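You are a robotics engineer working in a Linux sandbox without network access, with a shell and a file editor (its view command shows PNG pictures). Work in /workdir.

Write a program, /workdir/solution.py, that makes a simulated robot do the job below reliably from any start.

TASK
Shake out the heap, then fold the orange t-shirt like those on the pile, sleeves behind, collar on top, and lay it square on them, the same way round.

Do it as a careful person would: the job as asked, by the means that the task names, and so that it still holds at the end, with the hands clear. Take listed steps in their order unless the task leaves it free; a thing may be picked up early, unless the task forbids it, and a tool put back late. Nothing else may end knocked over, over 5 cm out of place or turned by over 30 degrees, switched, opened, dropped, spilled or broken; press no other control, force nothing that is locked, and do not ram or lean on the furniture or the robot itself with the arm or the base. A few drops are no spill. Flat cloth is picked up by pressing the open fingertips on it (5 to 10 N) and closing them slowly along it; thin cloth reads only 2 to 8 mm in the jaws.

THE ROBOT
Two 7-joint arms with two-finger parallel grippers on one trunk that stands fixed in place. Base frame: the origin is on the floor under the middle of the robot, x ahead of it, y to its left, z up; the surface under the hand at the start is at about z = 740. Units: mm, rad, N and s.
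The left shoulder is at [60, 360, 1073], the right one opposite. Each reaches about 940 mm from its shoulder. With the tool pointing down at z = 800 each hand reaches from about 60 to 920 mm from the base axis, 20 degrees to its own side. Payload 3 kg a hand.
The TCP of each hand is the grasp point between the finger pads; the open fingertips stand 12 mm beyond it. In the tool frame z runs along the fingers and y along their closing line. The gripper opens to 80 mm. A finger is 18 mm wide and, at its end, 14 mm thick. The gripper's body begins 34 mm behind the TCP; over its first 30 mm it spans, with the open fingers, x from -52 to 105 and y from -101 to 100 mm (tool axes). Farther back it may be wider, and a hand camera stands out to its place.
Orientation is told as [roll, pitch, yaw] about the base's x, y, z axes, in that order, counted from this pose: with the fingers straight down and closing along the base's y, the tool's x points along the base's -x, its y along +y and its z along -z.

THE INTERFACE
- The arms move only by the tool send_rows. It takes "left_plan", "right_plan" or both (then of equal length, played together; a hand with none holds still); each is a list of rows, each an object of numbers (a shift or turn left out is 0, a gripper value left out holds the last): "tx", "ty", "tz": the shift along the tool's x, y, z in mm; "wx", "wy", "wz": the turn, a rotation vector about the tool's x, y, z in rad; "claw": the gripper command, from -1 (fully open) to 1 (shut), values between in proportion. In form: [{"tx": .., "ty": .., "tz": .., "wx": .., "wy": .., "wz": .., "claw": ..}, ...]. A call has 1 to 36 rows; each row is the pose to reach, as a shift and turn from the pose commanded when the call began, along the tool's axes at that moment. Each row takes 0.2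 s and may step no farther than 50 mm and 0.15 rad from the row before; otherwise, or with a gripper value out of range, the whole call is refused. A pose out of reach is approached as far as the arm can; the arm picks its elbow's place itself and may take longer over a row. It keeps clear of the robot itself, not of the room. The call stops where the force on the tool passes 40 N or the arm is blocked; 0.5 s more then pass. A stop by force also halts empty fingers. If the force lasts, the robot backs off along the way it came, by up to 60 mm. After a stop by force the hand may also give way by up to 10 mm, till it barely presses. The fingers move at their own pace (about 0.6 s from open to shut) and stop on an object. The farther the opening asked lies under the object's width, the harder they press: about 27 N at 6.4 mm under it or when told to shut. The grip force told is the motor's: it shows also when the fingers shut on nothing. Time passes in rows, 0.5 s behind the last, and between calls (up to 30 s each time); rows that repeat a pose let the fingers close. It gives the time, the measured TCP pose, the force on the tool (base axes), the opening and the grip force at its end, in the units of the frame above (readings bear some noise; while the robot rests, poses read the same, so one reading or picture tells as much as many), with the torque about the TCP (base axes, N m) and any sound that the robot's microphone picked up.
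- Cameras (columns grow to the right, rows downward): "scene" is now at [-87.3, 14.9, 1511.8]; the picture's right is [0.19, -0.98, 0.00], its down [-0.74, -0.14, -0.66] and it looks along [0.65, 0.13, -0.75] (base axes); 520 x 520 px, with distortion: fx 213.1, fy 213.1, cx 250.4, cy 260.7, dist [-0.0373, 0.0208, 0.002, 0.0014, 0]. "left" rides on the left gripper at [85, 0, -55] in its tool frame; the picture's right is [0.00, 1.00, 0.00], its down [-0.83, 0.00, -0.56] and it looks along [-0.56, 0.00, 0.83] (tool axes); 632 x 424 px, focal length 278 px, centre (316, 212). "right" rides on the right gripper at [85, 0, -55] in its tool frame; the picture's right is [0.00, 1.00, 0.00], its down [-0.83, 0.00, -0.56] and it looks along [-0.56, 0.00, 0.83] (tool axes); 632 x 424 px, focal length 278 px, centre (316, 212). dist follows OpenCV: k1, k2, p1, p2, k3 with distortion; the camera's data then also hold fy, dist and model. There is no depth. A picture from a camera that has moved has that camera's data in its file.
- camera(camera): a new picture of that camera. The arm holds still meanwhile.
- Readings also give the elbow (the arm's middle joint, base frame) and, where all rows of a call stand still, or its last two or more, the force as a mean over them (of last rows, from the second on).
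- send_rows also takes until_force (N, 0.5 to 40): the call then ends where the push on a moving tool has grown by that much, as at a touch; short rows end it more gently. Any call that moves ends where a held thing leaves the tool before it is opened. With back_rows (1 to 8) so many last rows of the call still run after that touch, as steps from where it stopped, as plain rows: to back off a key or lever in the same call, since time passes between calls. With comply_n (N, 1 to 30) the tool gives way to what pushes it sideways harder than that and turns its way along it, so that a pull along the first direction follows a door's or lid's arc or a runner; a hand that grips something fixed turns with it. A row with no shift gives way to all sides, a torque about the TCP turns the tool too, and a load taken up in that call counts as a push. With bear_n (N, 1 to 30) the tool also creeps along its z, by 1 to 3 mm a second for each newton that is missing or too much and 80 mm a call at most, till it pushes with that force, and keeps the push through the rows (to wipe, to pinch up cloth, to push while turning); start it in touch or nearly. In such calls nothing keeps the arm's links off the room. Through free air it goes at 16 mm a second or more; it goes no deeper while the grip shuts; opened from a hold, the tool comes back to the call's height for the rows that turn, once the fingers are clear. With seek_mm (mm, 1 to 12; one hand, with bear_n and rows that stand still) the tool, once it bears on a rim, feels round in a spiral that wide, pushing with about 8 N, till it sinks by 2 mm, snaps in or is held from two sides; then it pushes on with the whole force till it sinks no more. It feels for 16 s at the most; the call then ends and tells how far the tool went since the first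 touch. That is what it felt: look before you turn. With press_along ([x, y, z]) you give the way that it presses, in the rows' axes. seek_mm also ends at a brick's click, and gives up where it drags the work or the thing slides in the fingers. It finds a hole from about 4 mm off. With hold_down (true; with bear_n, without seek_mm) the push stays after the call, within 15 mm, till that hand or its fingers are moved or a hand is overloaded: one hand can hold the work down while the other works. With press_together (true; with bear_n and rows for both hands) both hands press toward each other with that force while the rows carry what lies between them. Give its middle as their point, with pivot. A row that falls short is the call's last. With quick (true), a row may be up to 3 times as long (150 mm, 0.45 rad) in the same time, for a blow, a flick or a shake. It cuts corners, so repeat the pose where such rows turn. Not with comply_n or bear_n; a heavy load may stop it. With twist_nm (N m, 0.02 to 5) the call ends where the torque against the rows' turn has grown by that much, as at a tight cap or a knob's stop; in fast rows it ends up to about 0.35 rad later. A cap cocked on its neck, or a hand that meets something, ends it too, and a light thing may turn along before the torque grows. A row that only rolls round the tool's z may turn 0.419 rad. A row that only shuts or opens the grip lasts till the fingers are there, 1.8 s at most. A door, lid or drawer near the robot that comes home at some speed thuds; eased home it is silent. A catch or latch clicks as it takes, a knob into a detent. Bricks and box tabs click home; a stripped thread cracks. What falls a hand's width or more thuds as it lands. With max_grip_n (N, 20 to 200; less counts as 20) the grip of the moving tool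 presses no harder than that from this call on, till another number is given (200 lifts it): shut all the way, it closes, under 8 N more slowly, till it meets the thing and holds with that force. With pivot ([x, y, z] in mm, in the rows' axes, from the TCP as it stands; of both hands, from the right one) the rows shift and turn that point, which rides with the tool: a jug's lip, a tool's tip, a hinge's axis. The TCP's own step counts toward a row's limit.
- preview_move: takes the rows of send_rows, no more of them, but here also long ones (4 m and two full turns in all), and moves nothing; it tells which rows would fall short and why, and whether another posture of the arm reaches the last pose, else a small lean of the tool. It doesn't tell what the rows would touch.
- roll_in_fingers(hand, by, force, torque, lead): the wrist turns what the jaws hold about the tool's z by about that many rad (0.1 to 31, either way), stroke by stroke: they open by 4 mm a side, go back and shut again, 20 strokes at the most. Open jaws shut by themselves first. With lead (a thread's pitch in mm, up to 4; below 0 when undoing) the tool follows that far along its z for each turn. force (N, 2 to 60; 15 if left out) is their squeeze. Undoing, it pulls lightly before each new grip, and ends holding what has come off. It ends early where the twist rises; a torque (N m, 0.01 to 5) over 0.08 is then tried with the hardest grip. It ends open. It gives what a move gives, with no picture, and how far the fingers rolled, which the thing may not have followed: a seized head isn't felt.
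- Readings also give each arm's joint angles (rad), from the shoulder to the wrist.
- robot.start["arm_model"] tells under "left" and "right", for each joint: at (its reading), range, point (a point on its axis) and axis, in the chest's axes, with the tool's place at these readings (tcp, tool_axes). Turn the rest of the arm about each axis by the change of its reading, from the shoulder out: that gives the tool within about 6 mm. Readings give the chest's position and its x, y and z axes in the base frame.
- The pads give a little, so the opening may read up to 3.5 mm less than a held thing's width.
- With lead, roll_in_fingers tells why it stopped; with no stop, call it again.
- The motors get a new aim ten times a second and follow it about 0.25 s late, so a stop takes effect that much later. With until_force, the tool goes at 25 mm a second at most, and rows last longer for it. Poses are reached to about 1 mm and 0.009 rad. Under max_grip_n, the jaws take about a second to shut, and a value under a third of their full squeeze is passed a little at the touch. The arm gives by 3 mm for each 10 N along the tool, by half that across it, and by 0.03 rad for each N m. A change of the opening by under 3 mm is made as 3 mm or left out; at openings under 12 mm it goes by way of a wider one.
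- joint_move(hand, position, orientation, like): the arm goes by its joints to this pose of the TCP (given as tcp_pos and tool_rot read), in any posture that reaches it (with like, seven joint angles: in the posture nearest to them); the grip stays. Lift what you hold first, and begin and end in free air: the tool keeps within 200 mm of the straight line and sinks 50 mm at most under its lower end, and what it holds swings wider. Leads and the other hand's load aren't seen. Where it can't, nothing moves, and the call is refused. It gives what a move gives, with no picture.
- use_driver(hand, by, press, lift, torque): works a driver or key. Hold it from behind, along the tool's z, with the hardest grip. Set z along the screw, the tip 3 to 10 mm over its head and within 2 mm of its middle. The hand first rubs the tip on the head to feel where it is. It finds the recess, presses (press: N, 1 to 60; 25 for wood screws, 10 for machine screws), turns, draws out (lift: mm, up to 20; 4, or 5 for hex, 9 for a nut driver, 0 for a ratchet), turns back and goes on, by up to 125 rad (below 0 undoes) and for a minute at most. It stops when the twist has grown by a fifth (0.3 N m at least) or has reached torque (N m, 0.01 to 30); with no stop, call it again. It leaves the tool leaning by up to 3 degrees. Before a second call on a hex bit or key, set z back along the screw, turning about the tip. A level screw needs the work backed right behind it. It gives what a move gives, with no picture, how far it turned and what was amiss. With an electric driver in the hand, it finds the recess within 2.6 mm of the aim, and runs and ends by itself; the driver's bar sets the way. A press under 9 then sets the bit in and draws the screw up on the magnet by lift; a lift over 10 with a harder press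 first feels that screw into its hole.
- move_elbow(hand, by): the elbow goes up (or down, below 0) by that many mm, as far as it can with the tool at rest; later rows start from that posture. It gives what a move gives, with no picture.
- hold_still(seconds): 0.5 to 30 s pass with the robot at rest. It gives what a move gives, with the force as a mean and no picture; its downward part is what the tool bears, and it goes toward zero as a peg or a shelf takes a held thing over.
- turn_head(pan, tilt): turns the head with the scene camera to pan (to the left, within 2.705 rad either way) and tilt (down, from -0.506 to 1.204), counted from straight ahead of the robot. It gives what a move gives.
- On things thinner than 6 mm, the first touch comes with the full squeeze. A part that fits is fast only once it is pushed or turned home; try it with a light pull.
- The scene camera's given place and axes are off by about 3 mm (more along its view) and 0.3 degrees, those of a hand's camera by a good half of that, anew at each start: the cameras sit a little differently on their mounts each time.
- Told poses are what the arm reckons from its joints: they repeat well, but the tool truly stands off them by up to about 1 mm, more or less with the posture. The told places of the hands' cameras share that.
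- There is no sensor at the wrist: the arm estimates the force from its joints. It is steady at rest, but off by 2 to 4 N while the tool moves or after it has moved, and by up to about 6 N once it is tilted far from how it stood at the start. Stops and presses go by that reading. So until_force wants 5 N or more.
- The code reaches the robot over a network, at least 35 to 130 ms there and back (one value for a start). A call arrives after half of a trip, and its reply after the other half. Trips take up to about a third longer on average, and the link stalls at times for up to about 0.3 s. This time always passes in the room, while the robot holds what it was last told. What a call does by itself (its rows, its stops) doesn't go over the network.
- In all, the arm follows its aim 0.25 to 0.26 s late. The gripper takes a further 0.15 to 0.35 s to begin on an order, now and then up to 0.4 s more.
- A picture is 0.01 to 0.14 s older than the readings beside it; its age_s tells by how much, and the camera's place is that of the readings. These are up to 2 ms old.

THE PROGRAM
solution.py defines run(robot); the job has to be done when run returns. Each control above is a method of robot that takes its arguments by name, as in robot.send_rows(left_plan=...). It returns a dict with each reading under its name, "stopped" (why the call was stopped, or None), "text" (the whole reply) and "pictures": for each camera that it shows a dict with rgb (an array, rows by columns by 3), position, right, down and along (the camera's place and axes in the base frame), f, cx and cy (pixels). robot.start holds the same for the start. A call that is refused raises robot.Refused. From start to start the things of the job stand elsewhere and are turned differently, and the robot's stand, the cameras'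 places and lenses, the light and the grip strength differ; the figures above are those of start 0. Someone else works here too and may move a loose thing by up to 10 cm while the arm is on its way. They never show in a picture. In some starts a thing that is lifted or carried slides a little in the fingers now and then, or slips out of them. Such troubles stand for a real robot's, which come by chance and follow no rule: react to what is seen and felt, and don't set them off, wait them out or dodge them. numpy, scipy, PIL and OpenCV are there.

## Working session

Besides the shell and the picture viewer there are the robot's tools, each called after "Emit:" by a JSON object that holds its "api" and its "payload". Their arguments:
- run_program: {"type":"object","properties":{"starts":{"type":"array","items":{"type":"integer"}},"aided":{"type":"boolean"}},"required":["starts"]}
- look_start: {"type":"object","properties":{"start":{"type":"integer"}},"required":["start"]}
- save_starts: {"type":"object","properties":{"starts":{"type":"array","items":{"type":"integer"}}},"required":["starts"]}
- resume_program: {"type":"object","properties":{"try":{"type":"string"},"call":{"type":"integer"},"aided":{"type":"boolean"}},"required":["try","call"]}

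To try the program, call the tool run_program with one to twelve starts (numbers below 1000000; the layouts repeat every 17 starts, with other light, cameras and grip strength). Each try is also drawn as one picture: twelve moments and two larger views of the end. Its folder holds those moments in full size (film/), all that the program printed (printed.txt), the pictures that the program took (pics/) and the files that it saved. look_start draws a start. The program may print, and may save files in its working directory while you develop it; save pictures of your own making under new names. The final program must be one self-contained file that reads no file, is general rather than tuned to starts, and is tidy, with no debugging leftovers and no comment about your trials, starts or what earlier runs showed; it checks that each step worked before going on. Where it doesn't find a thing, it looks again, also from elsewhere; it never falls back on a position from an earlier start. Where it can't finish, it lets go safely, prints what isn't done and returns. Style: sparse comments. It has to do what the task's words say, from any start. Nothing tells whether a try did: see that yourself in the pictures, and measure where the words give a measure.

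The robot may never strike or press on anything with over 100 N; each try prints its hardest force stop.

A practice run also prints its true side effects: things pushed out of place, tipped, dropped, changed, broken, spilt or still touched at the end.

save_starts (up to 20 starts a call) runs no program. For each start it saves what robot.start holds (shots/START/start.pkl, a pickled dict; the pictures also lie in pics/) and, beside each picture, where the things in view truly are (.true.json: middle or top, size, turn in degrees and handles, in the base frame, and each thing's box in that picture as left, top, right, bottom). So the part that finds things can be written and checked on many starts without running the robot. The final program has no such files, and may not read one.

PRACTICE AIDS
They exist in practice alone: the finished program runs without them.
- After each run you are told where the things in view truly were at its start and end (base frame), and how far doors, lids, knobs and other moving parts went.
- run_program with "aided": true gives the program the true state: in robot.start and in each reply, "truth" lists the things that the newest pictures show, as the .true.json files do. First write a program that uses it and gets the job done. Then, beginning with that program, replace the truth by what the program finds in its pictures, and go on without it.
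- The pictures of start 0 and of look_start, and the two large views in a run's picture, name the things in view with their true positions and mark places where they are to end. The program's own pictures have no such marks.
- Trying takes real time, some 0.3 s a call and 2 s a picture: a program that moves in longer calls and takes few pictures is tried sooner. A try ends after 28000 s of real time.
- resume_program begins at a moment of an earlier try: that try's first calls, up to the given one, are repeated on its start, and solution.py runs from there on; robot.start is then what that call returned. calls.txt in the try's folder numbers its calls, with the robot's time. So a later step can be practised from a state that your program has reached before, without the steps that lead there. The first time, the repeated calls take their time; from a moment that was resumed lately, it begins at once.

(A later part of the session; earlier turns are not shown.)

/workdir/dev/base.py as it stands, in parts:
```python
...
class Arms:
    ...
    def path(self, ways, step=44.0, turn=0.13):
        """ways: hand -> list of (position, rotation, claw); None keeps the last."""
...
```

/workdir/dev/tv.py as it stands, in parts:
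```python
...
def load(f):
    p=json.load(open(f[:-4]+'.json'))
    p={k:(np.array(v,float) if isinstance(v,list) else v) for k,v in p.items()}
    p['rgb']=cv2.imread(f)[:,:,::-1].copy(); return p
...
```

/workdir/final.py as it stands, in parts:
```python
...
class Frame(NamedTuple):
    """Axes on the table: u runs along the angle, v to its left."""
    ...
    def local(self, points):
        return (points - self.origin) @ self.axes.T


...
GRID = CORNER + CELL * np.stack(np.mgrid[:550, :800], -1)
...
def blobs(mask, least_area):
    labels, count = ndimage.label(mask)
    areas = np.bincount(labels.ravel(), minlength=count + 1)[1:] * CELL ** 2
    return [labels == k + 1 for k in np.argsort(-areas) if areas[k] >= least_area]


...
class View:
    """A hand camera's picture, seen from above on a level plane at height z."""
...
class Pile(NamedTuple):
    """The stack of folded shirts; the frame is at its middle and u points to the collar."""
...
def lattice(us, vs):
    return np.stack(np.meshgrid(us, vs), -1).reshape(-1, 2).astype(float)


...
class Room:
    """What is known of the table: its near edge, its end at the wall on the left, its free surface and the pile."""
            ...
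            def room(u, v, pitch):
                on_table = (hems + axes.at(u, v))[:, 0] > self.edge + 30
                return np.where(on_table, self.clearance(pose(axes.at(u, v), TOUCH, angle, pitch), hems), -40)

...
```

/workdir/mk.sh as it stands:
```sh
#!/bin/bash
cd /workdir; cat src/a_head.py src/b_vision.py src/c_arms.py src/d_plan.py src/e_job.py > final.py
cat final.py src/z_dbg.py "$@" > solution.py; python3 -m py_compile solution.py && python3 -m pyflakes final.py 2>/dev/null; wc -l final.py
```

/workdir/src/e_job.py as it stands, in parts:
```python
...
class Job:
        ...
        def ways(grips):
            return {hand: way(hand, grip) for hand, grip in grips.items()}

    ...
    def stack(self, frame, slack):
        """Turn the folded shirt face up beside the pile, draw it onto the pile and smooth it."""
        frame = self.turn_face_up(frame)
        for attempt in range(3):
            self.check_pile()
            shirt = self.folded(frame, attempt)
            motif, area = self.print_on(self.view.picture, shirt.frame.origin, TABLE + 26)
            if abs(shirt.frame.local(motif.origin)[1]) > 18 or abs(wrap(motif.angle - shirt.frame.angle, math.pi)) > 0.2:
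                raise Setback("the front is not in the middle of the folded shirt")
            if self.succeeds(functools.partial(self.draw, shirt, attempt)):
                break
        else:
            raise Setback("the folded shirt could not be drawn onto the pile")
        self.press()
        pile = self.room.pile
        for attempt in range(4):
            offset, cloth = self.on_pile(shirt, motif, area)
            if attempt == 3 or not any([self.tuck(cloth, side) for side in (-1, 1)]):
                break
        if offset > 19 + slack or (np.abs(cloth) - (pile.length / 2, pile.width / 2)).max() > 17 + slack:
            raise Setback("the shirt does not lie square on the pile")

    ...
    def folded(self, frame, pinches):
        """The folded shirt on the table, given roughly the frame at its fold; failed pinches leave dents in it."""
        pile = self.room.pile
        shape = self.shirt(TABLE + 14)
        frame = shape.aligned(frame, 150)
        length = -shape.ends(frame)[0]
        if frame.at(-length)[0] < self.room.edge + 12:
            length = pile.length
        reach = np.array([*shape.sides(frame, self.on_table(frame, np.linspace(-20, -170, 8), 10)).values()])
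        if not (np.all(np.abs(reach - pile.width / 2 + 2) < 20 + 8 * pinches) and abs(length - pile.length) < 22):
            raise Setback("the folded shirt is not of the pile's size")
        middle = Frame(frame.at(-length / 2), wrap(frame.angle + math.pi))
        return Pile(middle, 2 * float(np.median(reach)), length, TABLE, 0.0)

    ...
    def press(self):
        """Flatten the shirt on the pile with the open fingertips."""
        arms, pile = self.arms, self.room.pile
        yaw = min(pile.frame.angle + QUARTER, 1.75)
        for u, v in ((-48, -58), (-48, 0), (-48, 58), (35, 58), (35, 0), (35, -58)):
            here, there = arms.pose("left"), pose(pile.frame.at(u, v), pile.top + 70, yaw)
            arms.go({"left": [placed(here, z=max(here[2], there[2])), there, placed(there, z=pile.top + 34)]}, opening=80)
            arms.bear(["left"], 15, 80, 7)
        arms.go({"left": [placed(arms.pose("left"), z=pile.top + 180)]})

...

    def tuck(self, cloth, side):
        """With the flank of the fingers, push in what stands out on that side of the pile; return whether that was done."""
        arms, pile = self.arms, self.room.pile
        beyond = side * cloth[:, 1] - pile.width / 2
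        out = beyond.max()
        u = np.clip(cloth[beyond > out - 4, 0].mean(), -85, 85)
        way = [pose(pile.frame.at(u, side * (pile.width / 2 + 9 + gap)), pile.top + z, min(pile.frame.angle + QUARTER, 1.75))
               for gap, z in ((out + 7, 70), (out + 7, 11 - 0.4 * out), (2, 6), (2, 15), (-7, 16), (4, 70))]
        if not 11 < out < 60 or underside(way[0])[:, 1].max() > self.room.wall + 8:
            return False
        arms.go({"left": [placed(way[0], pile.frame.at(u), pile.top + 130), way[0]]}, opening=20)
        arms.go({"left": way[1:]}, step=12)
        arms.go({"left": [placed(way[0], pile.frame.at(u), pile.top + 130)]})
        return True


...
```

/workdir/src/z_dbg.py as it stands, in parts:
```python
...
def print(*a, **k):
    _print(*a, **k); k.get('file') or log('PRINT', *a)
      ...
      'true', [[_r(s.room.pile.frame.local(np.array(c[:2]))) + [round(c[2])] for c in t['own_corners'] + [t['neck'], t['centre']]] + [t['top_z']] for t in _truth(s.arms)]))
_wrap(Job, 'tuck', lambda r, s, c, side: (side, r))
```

View /workdir/v/out.png

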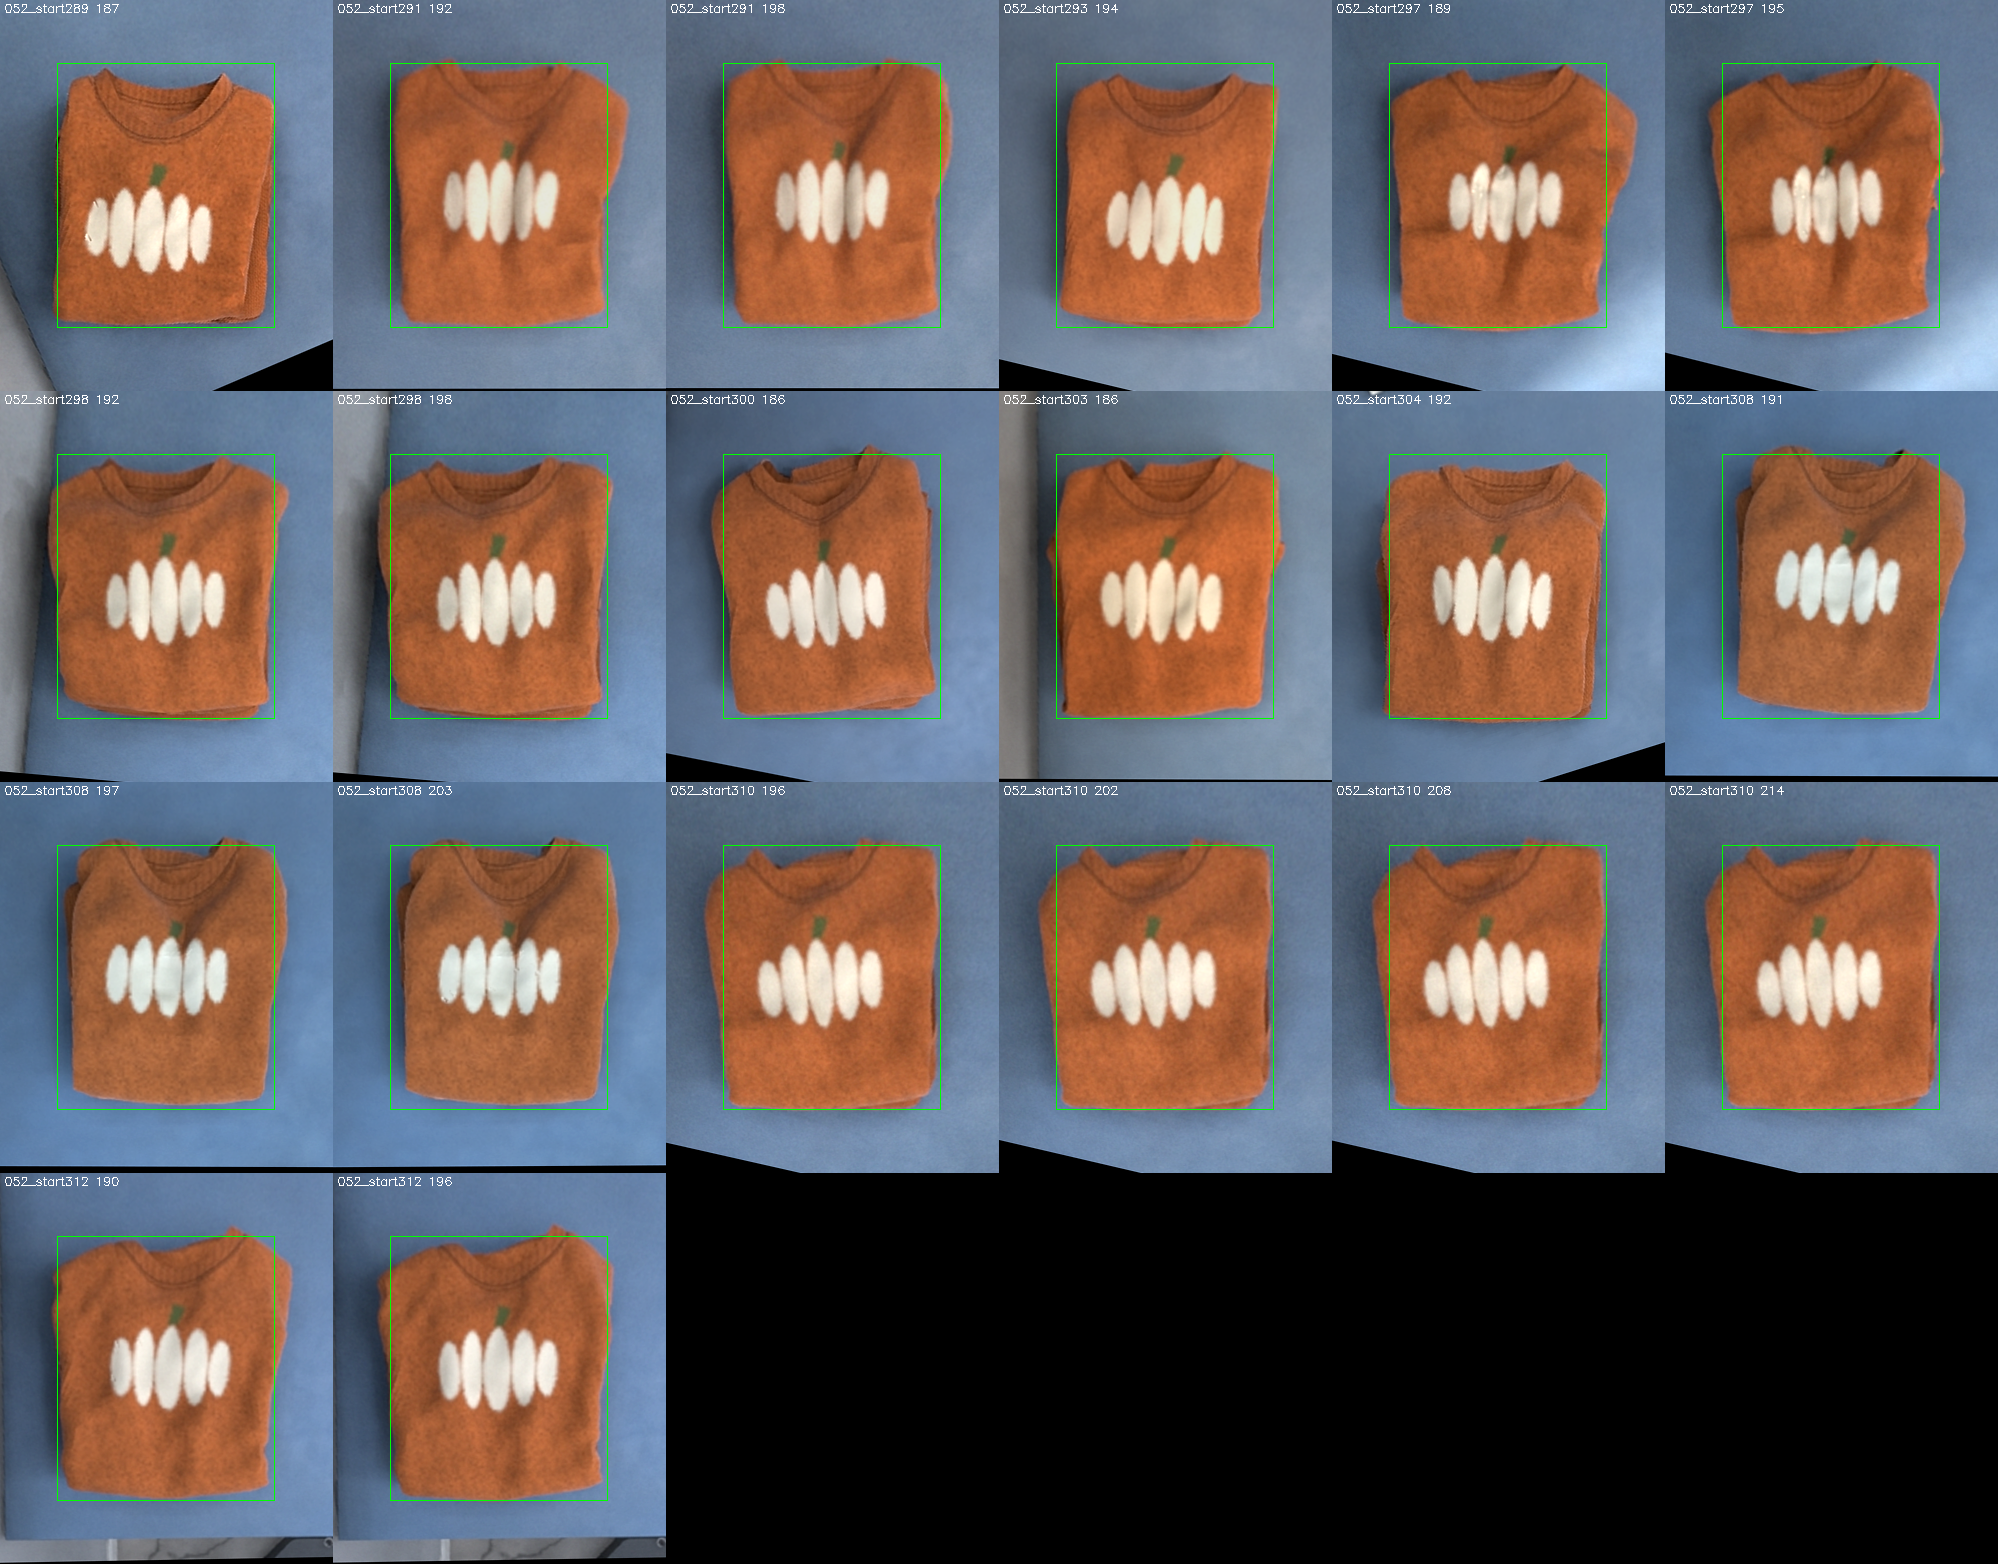

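View /workdir/v/a.png

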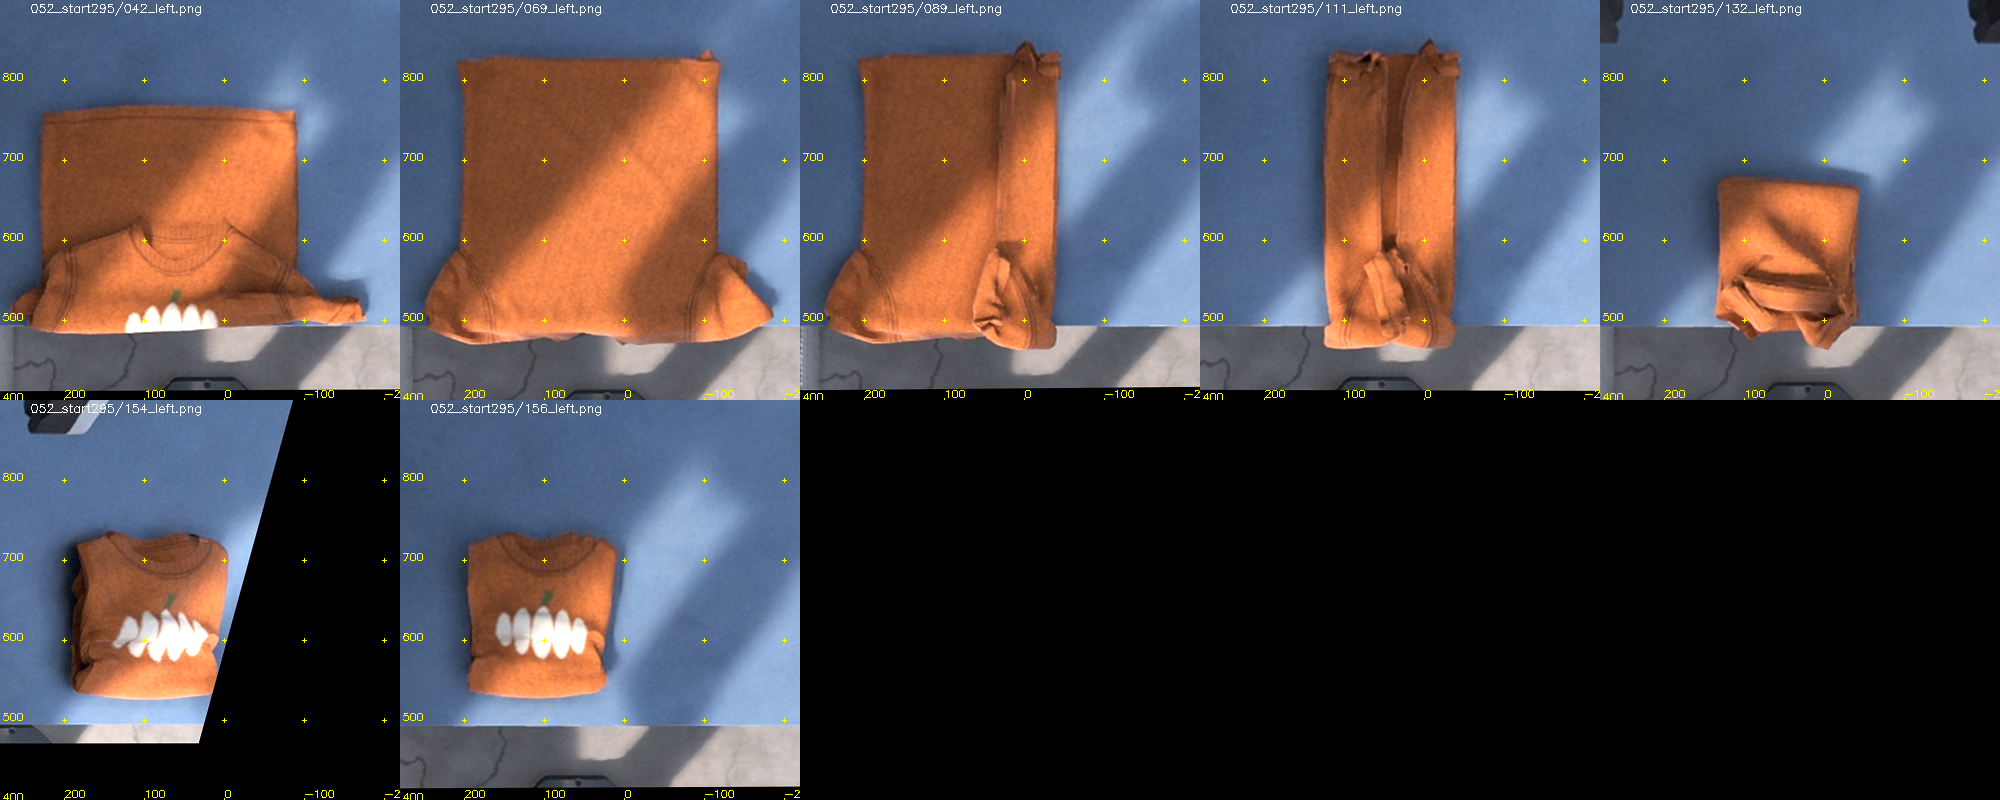

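```bash
cd /workdir; cp -r src src_052; python3 - <<'E'
p='src/e_job.py'; s=open(p).read()
def rep(a,b):
    global s
    assert s.count(a)==1,(a,s.count(a)); s=s.replace(a,b)
rep("self.tuck(cloth, side) for side","self.tuck(cloth, side, attempt) for side")
rep("def tuck(self, cloth, side):","def tuck(self, cloth, side, attempt):")
rep("(2, 6), (2, 15), (-7, 16), (4, 70))]","(5, 6), (4, 15), (-8 - 6 * attempt, 16), (4, 70))]")
rep("if not 11 < out < 60 or","if not 11 + 1.5 * attempt < out < 60 or")
rep("and abs(length - pile.length) < 22):","and -31 < length - pile.length < 22):")
rep('''        for u, v in ((-48, -58), (-48, 0), (-48, 58), (35, 58), (35, 0), (35, -58)):
''','''        for u, v in lattice((-58, 0, 58), (12, -48, 35))[:, ::-1]:
''')
open(p,'w').write(s)
p='src/z_dbg.py'; s=open(p).read()
rep("lambda r, s, c, side: (side, r)","lambda r, s, c, side, k: (side, r)")
open(p,'w').write(s)
E
./mk.sh; cp final.py solution.py; python3 - <<'E'
import sys; sys.path.insert(0,'/workdir'); sys.path.insert(0,'/workdir/dev')
import final as F, numpy as np
from tv import load
class A:
    def go(s,ways,**k): print(k,[np.round(p,1).tolist() for p in ways['left']]); s.p=ways['left'][-1]
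    def pose(s,h): return s.p
    def bear(s,*a): pass
j=F.Job.__new__(F.Job); j.arms=A(); j.room=F.Room(); j.room.wall=586
j.room.pile=F.Pile(F.Frame(np.array([784.,360]),0.23),186,227,782,-36)
view=F.View(load('/workdir/runs/051_start1007/pics/190_left.png'),792)
blob=F.blobs(view.filled,15000)[0]; c=j.room.pile.frame.local(F.GRID[blob])
print([j.tuck(c,s,1) for s in (-1,1)]); j.press()
E
diff <(cat src_051/e_job.py) src/e_job.py; awk 'length>130' solution.py
```

```text
1341 final.py
{'opening': 20} [[849.6, 375.4, 912.0, 1.8, 0.0, 0.0], [879.5, 247.5, 852.0, 1.8, 0.0, 0.0]]
{'step': 12} [[879.5, 247.5, 784.1, 1.8, 0.0, 0.0], [874.0, 271.2, 788.0, 1.8, 0.0, 0.0], [873.7, 272.1, 797.0, 1.8, 0.0, 0.0], [869.6, 289.7, 798.0, 1.8, 0.0, 0.0], [873.7, 272.1, 852.0, 1.8, 0.0, 0.0]]
{} [[849.6, 375.4, 912.0, 1.8, 0.0, 0.0]]
[True, False]
{'opening': 80} [[849.6, 375.4, 912.0, 1.8, 0.0, 0.0], [808.9, 306.3, 852.0, 1.8, 0.0, 0.0], [808.9, 306.3, 816.0, 1.8, 0.0, 0.0]]
{'opening': 80} [[808.9, 306.3, 852.0, 1.8, 0.0, 0.0], [795.7, 362.7, 852.0, 1.8, 0.0, 0.0], [795.7, 362.7, 816.0, 1.8, 0.0, 0.0]]
{'opening': 80} [[795.7, 362.7, 852.0, 1.8, 0.0, 0.0], [782.5, 419.2, 852.0, 1.8, 0.0, 0.0], [782.5, 419.2, 816.0, 1.8, 0.0, 0.0]]
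{'opening': 80} [[782.5, 419.2, 852.0, 1.8, 0.0, 0.0], [750.5, 292.6, 852.0, 1.8, 0.0, 0.0], [750.5, 292.6, 816.0, 1.8, 0.0, 0.0]]
{'opening': 80} [[750.5, 292.6, 852.0, 1.8, 0.0, 0.0], [737.3, 349.1, 852.0, 1.8, 0.0, 0.0], [737.3, 349.1, 816.0, 1.8, 0.0, 0.0]]
{'opening': 80} [[737.3, 349.1, 852.0, 1.8, 0.0, 0.0], [724.0, 405.5, 852.0, 1.8, 0.0, 0.0], [724.0, 405.5, 816.0, 1.8, 0.0, 0.0]]
{'opening': 80} [[724.0, 405.5, 852.0, 1.8, 0.0, 0.0], [831.3, 311.5, 852.0, 1.8, 0.0, 0.0], [831.3, 311.5, 816.0, 1.8, 0.0, 0.0]]
{'opening': 80} [[831.3, 311.5, 852.0, 1.8, 0.0, 0.0], [818.1, 368.0, 852.0, 1.8, 0.0, 0.0], [818.1, 368.0, 816.0, 1.8, 0.0, 0.0]]
{'opening': 80} [[818.1, 368.0, 852.0, 1.8, 0.0, 0.0], [804.9, 424.5, 852.0, 1.8, 0.0, 0.0], [804.9, 424.5, 816.0, 1.8, 0.0, 0.0]]
{} [[804.9, 424.5, 962.0, 1.8, 0.0, 0.0]]
7,8c7
< HEM_LEAD = 0.008  # rad; the hem is laid a little to the left, as it lags when the shirt is drawn onto the pile
< PATIENCE = 1300.0  # seconds after which the job is not begun anew
---
> LAST_BEGINNING, LAST_SHAKE = 650.0, 950.0  # seconds after which the job is not begun anew, and shaking is given up
74c73
<             if self.arms.now["clock"] > PATIENCE:
---
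>             if self.arms.now["clock"] > LAST_BEGINNING:
291c290
<         for _ in range(12):
---
>         for _ in range(25):
292a292,293
>             if self.arms.now["clock"] > LAST_SHAKE and not after_hem:
>                 break
536c537
<                 if excess.max() < 17 and excess.min() > -27:
---
>                 if excess[:9].max() < 20 and excess.max() < 27 and excess.min() > -27:
540c541
<                            if out > 30}
---
>                            if out > 26}
558c559
<             crease = Frame(frame.at(self.room.pile.length + 2 - length), frame.angle - HEM_LEAD)
---
>             crease = Frame(frame.at(self.room.pile.length + 2 - length), frame.angle)
581,582c582,587
<         offset, overhang = self.on_pile(shirt, motif, area)
<         if offset > 19 + slack or overhang > 17 + slack:
---
>         pile = self.room.pile
>         for attempt in range(4):
>             offset, cloth = self.on_pile(shirt, motif, area)
>             if attempt == 3 or not any([self.tuck(cloth, side, attempt) for side in (-1, 1)]):
>                 break
>         if offset > 19 + slack or (np.abs(cloth) - (pile.length / 2, pile.width / 2)).max() > 17 + slack:
599c604
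<         if not (np.all(np.abs(reach - pile.width / 2 + 2) < 20 + 8 * pinches) and abs(length - pile.length) < 22):
---
>         if not (np.all(np.abs(reach - pile.width / 2 + 2) < 20 + 8 * pinches) and -31 < length - pile.length < 22):
651c656
<         end = pose(target.at(2.5, shirt.width / 2 - opening - 6), top + 70, target.angle, roll=0.5)
---
>         end = pose(target.at(3.5, shirt.width / 2 - opening - 8), top + 70, target.angle, roll=0.5)
655c660
<                              pose(target.at(2.5, -30), top + 84, target.angle), end]}, step=20)
---
>                              pose(target.at(3.5, -30), top + 84, target.angle), end]}, step=20)
664c669
<         for u, v in ((-48, -58), (-48, 0), (-48, 58), (35, 58), (35, 0), (35, -58)):
---
>         for u, v in lattice((-58, 0, 58), (12, -48, 35))[:, ::-1]:
671c676
<         """How far the shirt is off the pile's middle, told by its print, and how far any cloth stands out."""
---
>         """How far the shirt is off the pile's middle, told by its print, and all cloth as points in the pile's frame."""
680c685,700
<         return offset, (np.abs(pile.frame.local(GRID[blob])) - (pile.length / 2, pile.width / 2)).max()
---
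>         return offset, pile.frame.local(GRID[blob])
> 
>     def tuck(self, cloth, side, attempt):
>         """With the flank of the fingers, push in what stands out on that side of the pile; return whether that was done."""
>         arms, pile = self.arms, self.room.pile
>         beyond = side * cloth[:, 1] - pile.width / 2
>         out = beyond.max()
>         u = np.clip(cloth[beyond > out - 4, 0].mean(), -85, 85)
>         way = [pose(pile.frame.at(u, side * (pile.width / 2 + 9 + gap)), pile.top + z, min(pile.frame.angle + QUARTER, 1.75))
>                for gap, z in ((out + 7, 70), (out + 7, 11 - 0.4 * out), (5, 6), (4, 15), (-8 - 6 * attempt, 16), (4, 70))]
>         if not 11 + 1.5 * attempt < out < 60 or underside(way[0])[:, 1].max() > self.room.wall + 8:
>             return False
>         arms.go({"left": [placed(way[0], pile.frame.at(u), pile.top + 130), way[0]]}, opening=20)
>         arms.go({"left": way[1:]}, step=12)
>         arms.go({"left": [placed(way[0], pile.frame.at(u), pile.top + 130)]})
>         return True
```

Emit:
{"api": "run_program", "payload": {"starts": [1015,1016,1017,1018,1019,1020,1021,1022,1023,1024,1025,1026]}}

```text
start 1015: the program ran to its end; ended at 310 s after 180 calls; force stops 0; side effects: none; picture: runs/053_start1015/film.png
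truly, at the start (base frame, mm): orange t-shirt middle [626.0, 102.0, 772.0], its own corners (two of the hem, then the upper outer ends) [[549.0, 119.0, 741.0], [621.0, 107.0, 741.0], [647.0, -6.0, 741.0], [594.0, 191.0, 741.0]], the middle of its top edge [701.0, 58.0, 745.0], 20% lying open; folded orange t-shirt middle [615.0, 331.0, 771.0], turned -96.0 degrees; folded orange t-shirt middle [612.0, 318.0, 750.0], turned -99.0 degrees; honey jar middle [411.0, -295.0, 777.0], turned 0.0 degrees; jam jar middle [411.0, -371.0, 777.0], turned 0.0 degrees; gift crate middle [610.0, -485.0, 763.0], turned -90.0 degrees
truly, at the end (base frame, mm): orange t-shirt middle [620.0, 339.0, 794.0], its own corners (two of the hem, then the upper outer ends) [[692.0, 377.0, 793.0], [694.0, 285.0, 786.0], [649.0, 313.0, 797.0], [679.0, 396.0, 803.0]], the middle of its top edge [732.0, 332.0, 781.0], 27% lying open; jam jar middle [411.0, -371.0, 777.0], turned 0.0 degrees; honey jar middle [411.0, -295.0, 777.0], turned 0.0 degrees; folded orange t-shirt middle [615.0, 331.0, 771.0], turned -96.0 degrees; pillar candle middle [411.0, -447.0, 781.0], turned 0.0 degrees; folded orange t-shirt middle [612.0, 317.0, 750.0], turned -99.0 degrees; tea tin middle [411.0, -523.0, 780.0], turned 0.0 degrees; gift crate middle [610.0, -485.0, 763.0], turned -90.0 degrees; cinnamon tin middle [411.0, -599.0, 782.0], turned 0.0 degrees
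done

start 1016: the program ran to its end; ended at 934 s after 506 calls; force stops 3, the hardest at 40 N; side effects: none; picture: runs/053_start1016/film.png
truly, at the start (base frame, mm): orange t-shirt middle [636.0, 65.0, 772.0], its own corners (two of the hem, then the upper outer ends) [[557.0, 59.0, 741.0], [629.0, 69.0, 741.0], [688.0, -32.0, 741.0], [579.0, 141.0, 741.0]], the middle of its top edge [720.0, 45.0, 745.0], 21% lying open; folded orange t-shirt middle [561.0, 269.0, 771.0], turned -72.0 degrees; folded orange t-shirt middle [563.0, 265.0, 750.0], turned -75.0 degrees; honey jar middle [411.0, -345.0, 777.0], turned 0.0 degrees
truly, at the end (base frame, mm): orange t-shirt middle [644.0, -35.0, 758.0], its own corners (two of the hem, then the upper outer ends) [[722.0, 19.0, 747.0], [738.0, -68.0, 745.0], [685.0, -74.0, 768.0], [655.0, 2.0, 756.0]], the middle of its top edge [754.0, -45.0, 742.0], 23% lying open; folded orange t-shirt middle [562.0, 275.0, 771.0], turned -72.0 degrees; honey jar middle [411.0, -345.0, 777.0], turned 0.0 degrees; jam jar middle [411.0, -421.0, 777.0], turned 0.0 degrees; folded orange t-shirt middle [565.0, 269.0, 750.0], turned -75.0 degrees; pillar candle middle [411.0, -497.0, 781.0], turned 0.0 degrees; tea tin middle [411.0, -573.0, 780.0], turned 0.0 degrees; gift crate middle [610.0, -535.0, 763.0], turned -90.0 degrees; cinnamon tin middle [411.0, -649.0, 782.0], turned 0.0 degrees
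setback: the shirt is crumpled
setback: the folded shirt is not of the pile's size
not done: laying the shirt square on the pile

start 1017: the program ran to its end; ended at 295 s after 168 calls; force stops 0; side effects: none; picture: runs/053_start1017/film.png
truly, at the start (base frame, mm): orange t-shirt middle [635.0, 208.0, 772.0], its own corners (two of the hem, then the upper outer ends) [[558.0, 226.0, 741.0], [630.0, 213.0, 741.0], [656.0, 100.0, 741.0], [604.0, 297.0, 741.0]], the middle of its top edge [710.0, 163.0, 745.0], 21% lying open; honey jar middle [461.0, -245.0, 777.0], turned 0.0 degrees; jam jar middle [461.0, -321.0, 777.0], turned 0.0 degrees; pillar candle middle [461.0, -397.0, 781.0], turned 0.0 degrees; gift crate middle [660.0, -435.0, 763.0], turned -90.0 degrees; folded orange t-shirt middle [669.0, 507.0, 771.0], turned -90.0 degrees; tea tin middle [461.0, -473.0, 780.0], turned 0.0 degrees; folded orange t-shirt middle [668.0, 498.0, 750.0], turned -92.0 degrees
truly, at the end (base frame, mm): orange t-shirt middle [664.0, 509.0, 794.0], its own corners (two of the hem, then the upper outer ends) [[741.0, 549.0, 789.0], [764.0, 452.0, 786.0], [694.0, 469.0, 797.0], [713.0, 553.0, 794.0]], the middle of its top edge [772.0, 497.0, 783.0], 25% lying open; jam jar middle [461.0, -321.0, 777.0], turned 0.0 degrees; pillar candle middle [461.0, -397.0, 781.0], turned 0.0 degrees; honey jar middle [461.0, -245.0, 777.0], turned 0.0 degrees; tea tin middle [461.0, -473.0, 780.0], turned 0.0 degrees; cinnamon tin middle [461.0, -549.0, 782.0], turned 0.0 degrees; gift crate middle [660.0, -435.0, 763.0], turned -90.0 degrees; folded orange t-shirt middle [669.0, 507.0, 771.0], turned -90.0 degrees; folded orange t-shirt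 middle [668.0, 498.0, 750.0], turned -92.0 degrees
done

start 1018: the program ran to its end; ended at 328 s after 181 calls; force stops 0; side effects: none; picture: runs/053_start1018/film.png
truly, at the start (base frame, mm): orange t-shirt middle [709.0, 128.0, 772.0], its own corners (two of the hem, then the upper outer ends) [[632.0, 108.0, 741.0], [702.0, 130.0, 741.0], [776.0, 40.0, 741.0], [641.0, 193.0, 741.0]], the middle of its top edge [796.0, 121.0, 745.0], 20% lying open; honey jar middle [561.0, -295.0, 777.0], turned 0.0 degrees; jam jar middle [561.0, -371.0, 777.0], turned 0.0 degrees; folded orange t-shirt middle [804.0, 327.0, 771.0], turned -107.0 degrees; folded orange t-shirt middle [799.0, 320.0, 750.0], turned -109.0 degrees; pillar candle middle [561.0, -447.0, 781.0], turned 0.0 degrees
truly, at the end (base frame, mm): orange t-shirt middle [791.0, 323.0, 793.0], its own corners (two of the hem, then the upper outer ends) [[846.0, 383.0, 787.0], [836.0, 267.0, 790.0], [823.0, 240.0, 795.0], [850.0, 358.0, 790.0]], the middle of its top edge [912.0, 296.0, 782.0], 31% lying open; jam jar middle [561.0, -371.0, 777.0], turned 0.0 degrees; honey jar middle [561.0, -295.0, 777.0], turned 0.0 degrees; pillar candle middle [561.0, -447.0, 781.0], turned 0.0 degrees; tea tin middle [561.0, -523.0, 780.0], turned 0.0 degrees; cinnamon tin middle [561.0, -599.0, 782.0], turned 0.0 degrees; folded orange t-shirt middle [805.0, 333.0, 771.0], turned -105.0 degrees; folded orange t-shirt middle [799.0, 321.0, 750.0], turned -109.0 degrees
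done

start 1019: the program ran to its end; ended at 302 s after 171 calls; force stops 0; side effects: none; picture: runs/053_start1019/film.png
truly, at the start (base frame, mm): orange t-shirt middle [530.0, 96.0, 772.0], its own corners (two of the hem, then the upper outer ends) [[454.0, 119.0, 741.0], [525.0, 101.0, 741.0], [542.0, -14.0, 741.0], [506.0, 187.0, 741.0]], the middle of its top edge [601.0, 45.0, 745.0], 21% lying open; folded orange t-shirt middle [649.0, 344.0, 771.0], turned -122.0 degrees; folded orange t-shirt middle [642.0, 341.0, 750.0], turned -125.0 degrees; honey jar middle [411.0, -345.0, 777.0], turned 0.0 degrees; jam jar middle [411.0, -421.0, 777.0], turned 0.0 degrees
truly, at the end (base frame, mm): orange t-shirt middle [649.0, 353.0, 793.0], its own corners (two of the hem, then the upper outer ends) [[751.0, 360.0, 786.0], [702.0, 272.0, 785.0], [652.0, 279.0, 799.0], [678.0, 391.0, 795.0]], the middle of its top edge [748.0, 283.0, 782.0], 29% lying open; honey jar middle [411.0, -345.0, 777.0], turned 0.0 degrees; jam jar middle [411.0, -421.0, 777.0], turned 0.0 degrees; folded orange t-shirt middle [650.0, 344.0, 771.0], turned -122.0 degrees; pillar candle middle [411.0, -497.0, 781.0], turned 0.0 degrees; folded orange t-shirt middle [642.0, 341.0, 750.0], turned -125.0 degrees; tea tin middle [411.0, -573.0, 780.0], turned 0.0 degrees; gift crate middle [610.0, -535.0, 763.0], turned -90.0 degrees; cinnamon tin middle [411.0, -649.0, 782.0], turned 0.0 degrees
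done

start 1020: the program ran to its end; ended at 295 s after 170 calls; force stops 0; side effects: none; picture: runs/053_start1020/film.png
truly, at the start (base frame, mm): orange t-shirt middle [534.0, 140.0, 772.0], its own corners (two of the hem, then the upper outer ends) [[456.0, 155.0, 741.0], [529.0, 145.0, 741.0], [558.0, 33.0, 741.0], [499.0, 228.0, 741.0]], the middle of its top edge [610.0, 98.0, 745.0], 21% lying open; folded orange t-shirt middle [547.0, 414.0, 771.0], turned -113.0 degrees; folded orange t-shirt middle [541.0, 411.0, 750.0], turned -116.0 degrees; honey jar middle [411.0, -295.0, 777.0], turned 0.0 degrees; jam jar middle [411.0, -371.0, 777.0], turned 0.0 degrees
truly, at the end (base frame, mm): orange t-shirt middle [540.0, 422.0, 794.0], its own corners (two of the hem, then the upper outer ends) [[626.0, 422.0, 786.0], [610.0, 361.0, 785.0], [545.0, 397.0, 797.0], [581.0, 457.0, 798.0]], the middle of its top edge [649.0, 380.0, 783.0], 28% lying open; jam jar middle [411.0, -371.0, 777.0], turned 0.0 degrees; honey jar middle [411.0, -295.0, 777.0], turned 0.0 degrees; folded orange t-shirt middle [547.0, 414.0, 771.0], turned -113.0 degrees; pillar candle middle [411.0, -447.0, 781.0], turned 0.0 degrees; folded orange t-shirt middle [541.0, 411.0, 750.0], turned -116.0 degrees; tea tin middle [411.0, -523.0, 780.0], turned 0.0 degrees; gift crate middle [610.0, -485.0, 763.0], turned -90.0 degrees; cinnamon tin middle [411.0, -599.0, 782.0], turned 0.0 degrees
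done

start 1021: the program ran to its end; ended at 308 s after 172 calls; force stops 1, the hardest at 40 N; side effects: none; picture: runs/053_start1021/film.png
truly, at the start (base frame, mm): orange t-shirt middle [482.0, 195.0, 772.0], its own corners (two of the hem, then the upper outer ends) [[403.0, 201.0, 741.0], [476.0, 199.0, 741.0], [518.0, 90.0, 741.0], [439.0, 279.0, 741.0]], the middle of its top edge [562.0, 161.0, 745.0], 21% lying open; folded orange t-shirt middle [546.0, 477.0, 771.0], turned -108.0 degrees; folded orange t-shirt middle [542.0, 471.0, 750.0], turned -111.0 degrees; honey jar middle [311.0, -245.0, 777.0], turned 0.0 degrees
truly, at the end (base frame, mm): orange t-shirt middle [541.0, 480.0, 793.0], its own corners (two of the hem, then the upper outer ends) [[641.0, 522.0, 786.0], [586.0, 423.0, 790.0], [557.0, 431.0, 799.0], [606.0, 483.0, 784.0]], the middle of its top edge [649.0, 428.0, 783.0], 29% lying open; jam jar middle [311.0, -321.0, 777.0], turned 0.0 degrees; pillar candle middle [311.0, -397.0, 781.0], turned 0.0 degrees; honey jar middle [311.0, -245.0, 777.0], turned 0.0 degrees; gift crate middle [510.0, -435.0, 763.0], turned -90.0 degrees; folded orange t-shirt middle [547.0, 477.0, 771.0], turned -108.0 degrees; tea tin middle [311.0, -473.0, 780.0], turned 0.0 degrees; folded orange t-shirt middle [542.0, 471.0, 750.0], turned -111.0 degrees; cinnamon tin middle [311.0, -549.0, 782.0], turned 0.0 degrees
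done

start 1022: the program ran to its end; ended at 307 s after 173 calls; force stops 0; side effects: none; picture: runs/053_start1022/film.png
truly, at the start (base frame, mm): orange t-shirt middle [673.0, 88.0, 772.0], its own corners (two of the hem, then the upper outer ends) [[595.0, 75.0, 741.0], [666.0, 91.0, 741.0], [733.0, -4.0, 741.0], [610.0, 159.0, 741.0]], the middle of its top edge [759.0, 75.0, 745.0], 20% lying open; honey jar middle [511.0, -345.0, 777.0], turned 0.0 degrees; folded orange t-shirt middle [716.0, 283.0, 771.0], turned -90.0 degrees; jam jar middle [511.0, -421.0, 777.0], turned 0.0 degrees; folded orange t-shirt middle [715.0, 273.0, 750.0], turned -93.0 degrees; pillar candle middle [511.0, -497.0, 781.0], turned 0.0 degrees; tea tin middle [511.0, -573.0, 780.0], turned 0.0 degrees
truly, at the end (base frame, mm): orange t-shirt middle [713.0, 278.0, 794.0], its own corners (two of the hem, then the upper outer ends) [[791.0, 341.0, 786.0], [780.0, 224.0, 786.0], [775.0, 218.0, 793.0], [729.0, 327.0, 798.0]], the middle of its top edge [829.0, 305.0, 783.0], 28% lying open; honey jar middle [511.0, -345.0, 777.0], turned 0.0 degrees; jam jar middle [511.0, -421.0, 777.0], turned 0.0 degrees; pillar candle middle [511.0, -497.0, 781.0], turned 0.0 degrees; folded orange t-shirt middle [717.0, 282.0, 771.0], turned -90.0 degrees; tea tin middle [511.0, -573.0, 780.0], turned 0.0 degrees; folded orange t-shirt middle [715.0, 273.0, 750.0], turned -93.0 degrees; cinnamon tin middle [511.0, -649.0, 782.0], turned 0.0 degrees
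done

start 1023: the program ran to its end; ended at 307 s after 175 calls; force stops 1, the hardest at 40 N; side effects: none; picture: runs/053_start1023/film.png
truly, at the start (base frame, mm): orange t-shirt middle [514.0, 79.0, 772.0], its own corners (two of the hem, then the upper outer ends) [[436.0, 67.0, 741.0], [507.0, 82.0, 741.0], [573.0, -14.0, 741.0], [452.0, 151.0, 741.0]], the middle of its top edge [600.0, 65.0, 745.0], 21% lying open; folded orange t-shirt middle [644.0, 292.0, 771.0], turned -111.0 degrees; folded orange t-shirt middle [639.0, 288.0, 750.0], turned -113.0 degrees; honey jar middle [411.0, -345.0, 777.0], turned 0.0 degrees; jam jar middle [411.0, -421.0, 777.0], turned 0.0 degrees
truly, at the end (base frame, mm): orange t-shirt middle [643.0, 293.0, 794.0], its own corners (two of the hem, then the upper outer ends) [[744.0, 315.0, 786.0], [715.0, 228.0, 789.0], [654.0, 227.0, 797.0], [647.0, 331.0, 796.0]], the middle of its top edge [758.0, 264.0, 781.0], 26% lying open; honey jar middle [411.0, -345.0, 777.0], turned 0.0 degrees; jam jar middle [411.0, -421.0, 777.0], turned 0.0 degrees; folded orange t-shirt middle [645.0, 291.0, 771.0], turned -111.0 degrees; pillar candle middle [411.0, -497.0, 781.0], turned 0.0 degrees; folded orange t-shirt middle [639.0, 288.0, 750.0], turned -113.0 degrees; tea tin middle [411.0, -573.0, 780.0], turned 0.0 degrees; gift crate middle [610.0, -535.0, 763.0], turned -90.0 degrees; cinnamon tin middle [411.0, -649.0, 782.0], turned 0.0 degrees
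done

start 1024: the program ran to its end; ended at 319 s after 172 calls; force stops 0; side effects: none; picture: runs/053_start1024/film.png
truly, at the start (base frame, mm): orange t-shirt middle [702.0, 152.0, 772.0], its own corners (two of the hem, then the upper outer ends) [[624.0, 138.0, 741.0], [695.0, 155.0, 741.0], [764.0, 61.0, 741.0], [637.0, 222.0, 741.0]], the middle of its top edge [788.0, 141.0, 745.0], 21% lying open; honey jar middle [561.0, -295.0, 777.0], turned 0.0 degrees; jam jar middle [561.0, -371.0, 777.0], turned 0.0 degrees; folded orange t-shirt middle [784.0, 360.0, 771.0], turned -77.0 degrees; folded orange t-shirt middle [786.0, 358.0, 750.0], turned -80.0 degrees; pillar candle middle [561.0, -447.0, 781.0], turned 0.0 degrees
truly, at the end (base frame, mm): orange t-shirt middle [780.0, 359.0, 793.0], its own corners (two of the hem, then the upper outer ends) [[823.0, 434.0, 788.0], [845.0, 310.0, 794.0], [858.0, 335.0, 787.0], [820.0, 415.0, 784.0]], the middle of its top edge [904.0, 381.0, 777.0], 30% lying open; jam jar middle [561.0, -371.0, 777.0], turned 0.0 degrees; honey jar middle [561.0, -295.0, 777.0], turned 0.0 degrees; pillar candle middle [561.0, -447.0, 781.0], turned 0.0 degrees; tea tin middle [561.0, -523.0, 780.0], turned 0.0 degrees; cinnamon tin middle [561.0, -599.0, 782.0], turned 0.0 degrees; folded orange t-shirt middle [784.0, 360.0, 771.0], turned -77.0 degrees; folded orange t-shirt middle [786.0, 358.0, 750.0], turned -80.0 degrees
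done

start 1025: the program ran to its end; ended at 337 s after 181 calls; force stops 0; side effects: none; picture: runs/053_start1025/film.png
truly, at the start (base frame, mm): orange t-shirt middle [598.0, 320.0, 772.0], its own corners (two of the hem, then the upper outer ends) [[519.0, 329.0, 741.0], [591.0, 324.0, 741.0], [629.0, 214.0, 741.0], [556.0, 405.0, 741.0]], the middle of its top edge [676.0, 283.0, 745.0], 20% lying open; honey jar middle [461.0, -95.0, 777.0], turned 0.0 degrees; folded orange t-shirt middle [581.0, 595.0, 771.0], turned -71.0 degrees; folded orange t-shirt middle [583.0, 590.0, 750.0], turned -73.0 degrees; jam jar middle [461.0, -171.0, 777.0], turned 0.0 degrees; gift crate middle [660.0, -285.0, 763.0], turned -90.0 degrees; pillar candle middle [461.0, -247.0, 781.0], turned 0.0 degrees; leaflet middle [984.0, -235.0, 873.0], turned -90.0 degrees
truly, at the end (base frame, mm): orange t-shirt middle [580.0, 586.0, 794.0], its own corners (two of the hem, then the upper outer ends) [[626.0, 646.0, 783.0], [671.0, 537.0, 789.0], [628.0, 513.0, 797.0], [597.0, 645.0, 798.0]], the middle of its top edge [671.0, 649.0, 785.0], 29% lying open; tea tin middle [461.0, -323.0, 780.0], turned 0.0 degrees; cinnamon tin middle [461.0, -399.0, 782.0], turned 0.0 degrees; pillar candle middle [461.0, -247.0, 781.0], turned 0.0 degrees; jam jar middle [461.0, -171.0, 777.0], turned 0.0 degrees; gift crate middle [660.0, -285.0, 763.0], turned -90.0 degrees; honey jar middle [461.0, -95.0, 777.0], turned 0.0 degrees; folded orange t-shirt middle [574.0, 609.0, 771.0], turned -68.0 degrees; folded orange t-shirt middle [581.0, 594.0, 750.0], turned -72.0 degrees
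done

start 1026: the program ran to its end; ended at 328 s after 183 calls; force stops 1, the hardest at 40 N; side effects: none; picture: runs/053_start1026/film.png
truly, at the start (base frame, mm): orange t-shirt middle [690.0, 148.0, 772.0], its own corners (two of the hem, then the upper outer ends) [[611.0, 147.0, 741.0], [684.0, 152.0, 741.0], [735.0, 47.0, 741.0], [639.0, 227.0, 741.0]], the middle of its top edge [773.0, 122.0, 745.0], 20% lying open; honey jar middle [561.0, -295.0, 777.0], turned 0.0 degrees; folded orange t-shirt middle [665.0, 428.0, 771.0], turned -91.0 degrees; folded orange t-shirt middle [664.0, 418.0, 750.0], turned -94.0 degrees; jam jar middle [561.0, -371.0, 777.0], turned 0.0 degrees; pillar candle middle [561.0, -447.0, 781.0], turned 0.0 degrees
truly, at the end (base frame, mm): orange t-shirt middle [661.0, 427.0, 793.0], its own corners (two of the hem, then the upper outer ends) [[722.0, 477.0, 786.0], [729.0, 385.0, 786.0], [712.0, 394.0, 789.0], [700.0, 460.0, 789.0]], the middle of its top edge [766.0, 418.0, 783.0], 29% lying open; jam jar middle [561.0, -371.0, 777.0], turned 0.0 degrees; honey jar middle [561.0, -295.0, 777.0], turned 0.0 degrees; pillar candle middle [561.0, -447.0, 781.0], turned 0.0 degrees; folded orange t-shirt middle [666.0, 428.0, 771.0], turned -91.0 degrees; tea tin middle [561.0, -523.0, 780.0], turned 0.0 degrees; folded orange t-shirt middle [664.0, 418.0, 750.0], turned -94.0 degrees; cinnamon tin middle [561.0, -599.0, 782.0], turned 0.0 degrees
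done
```

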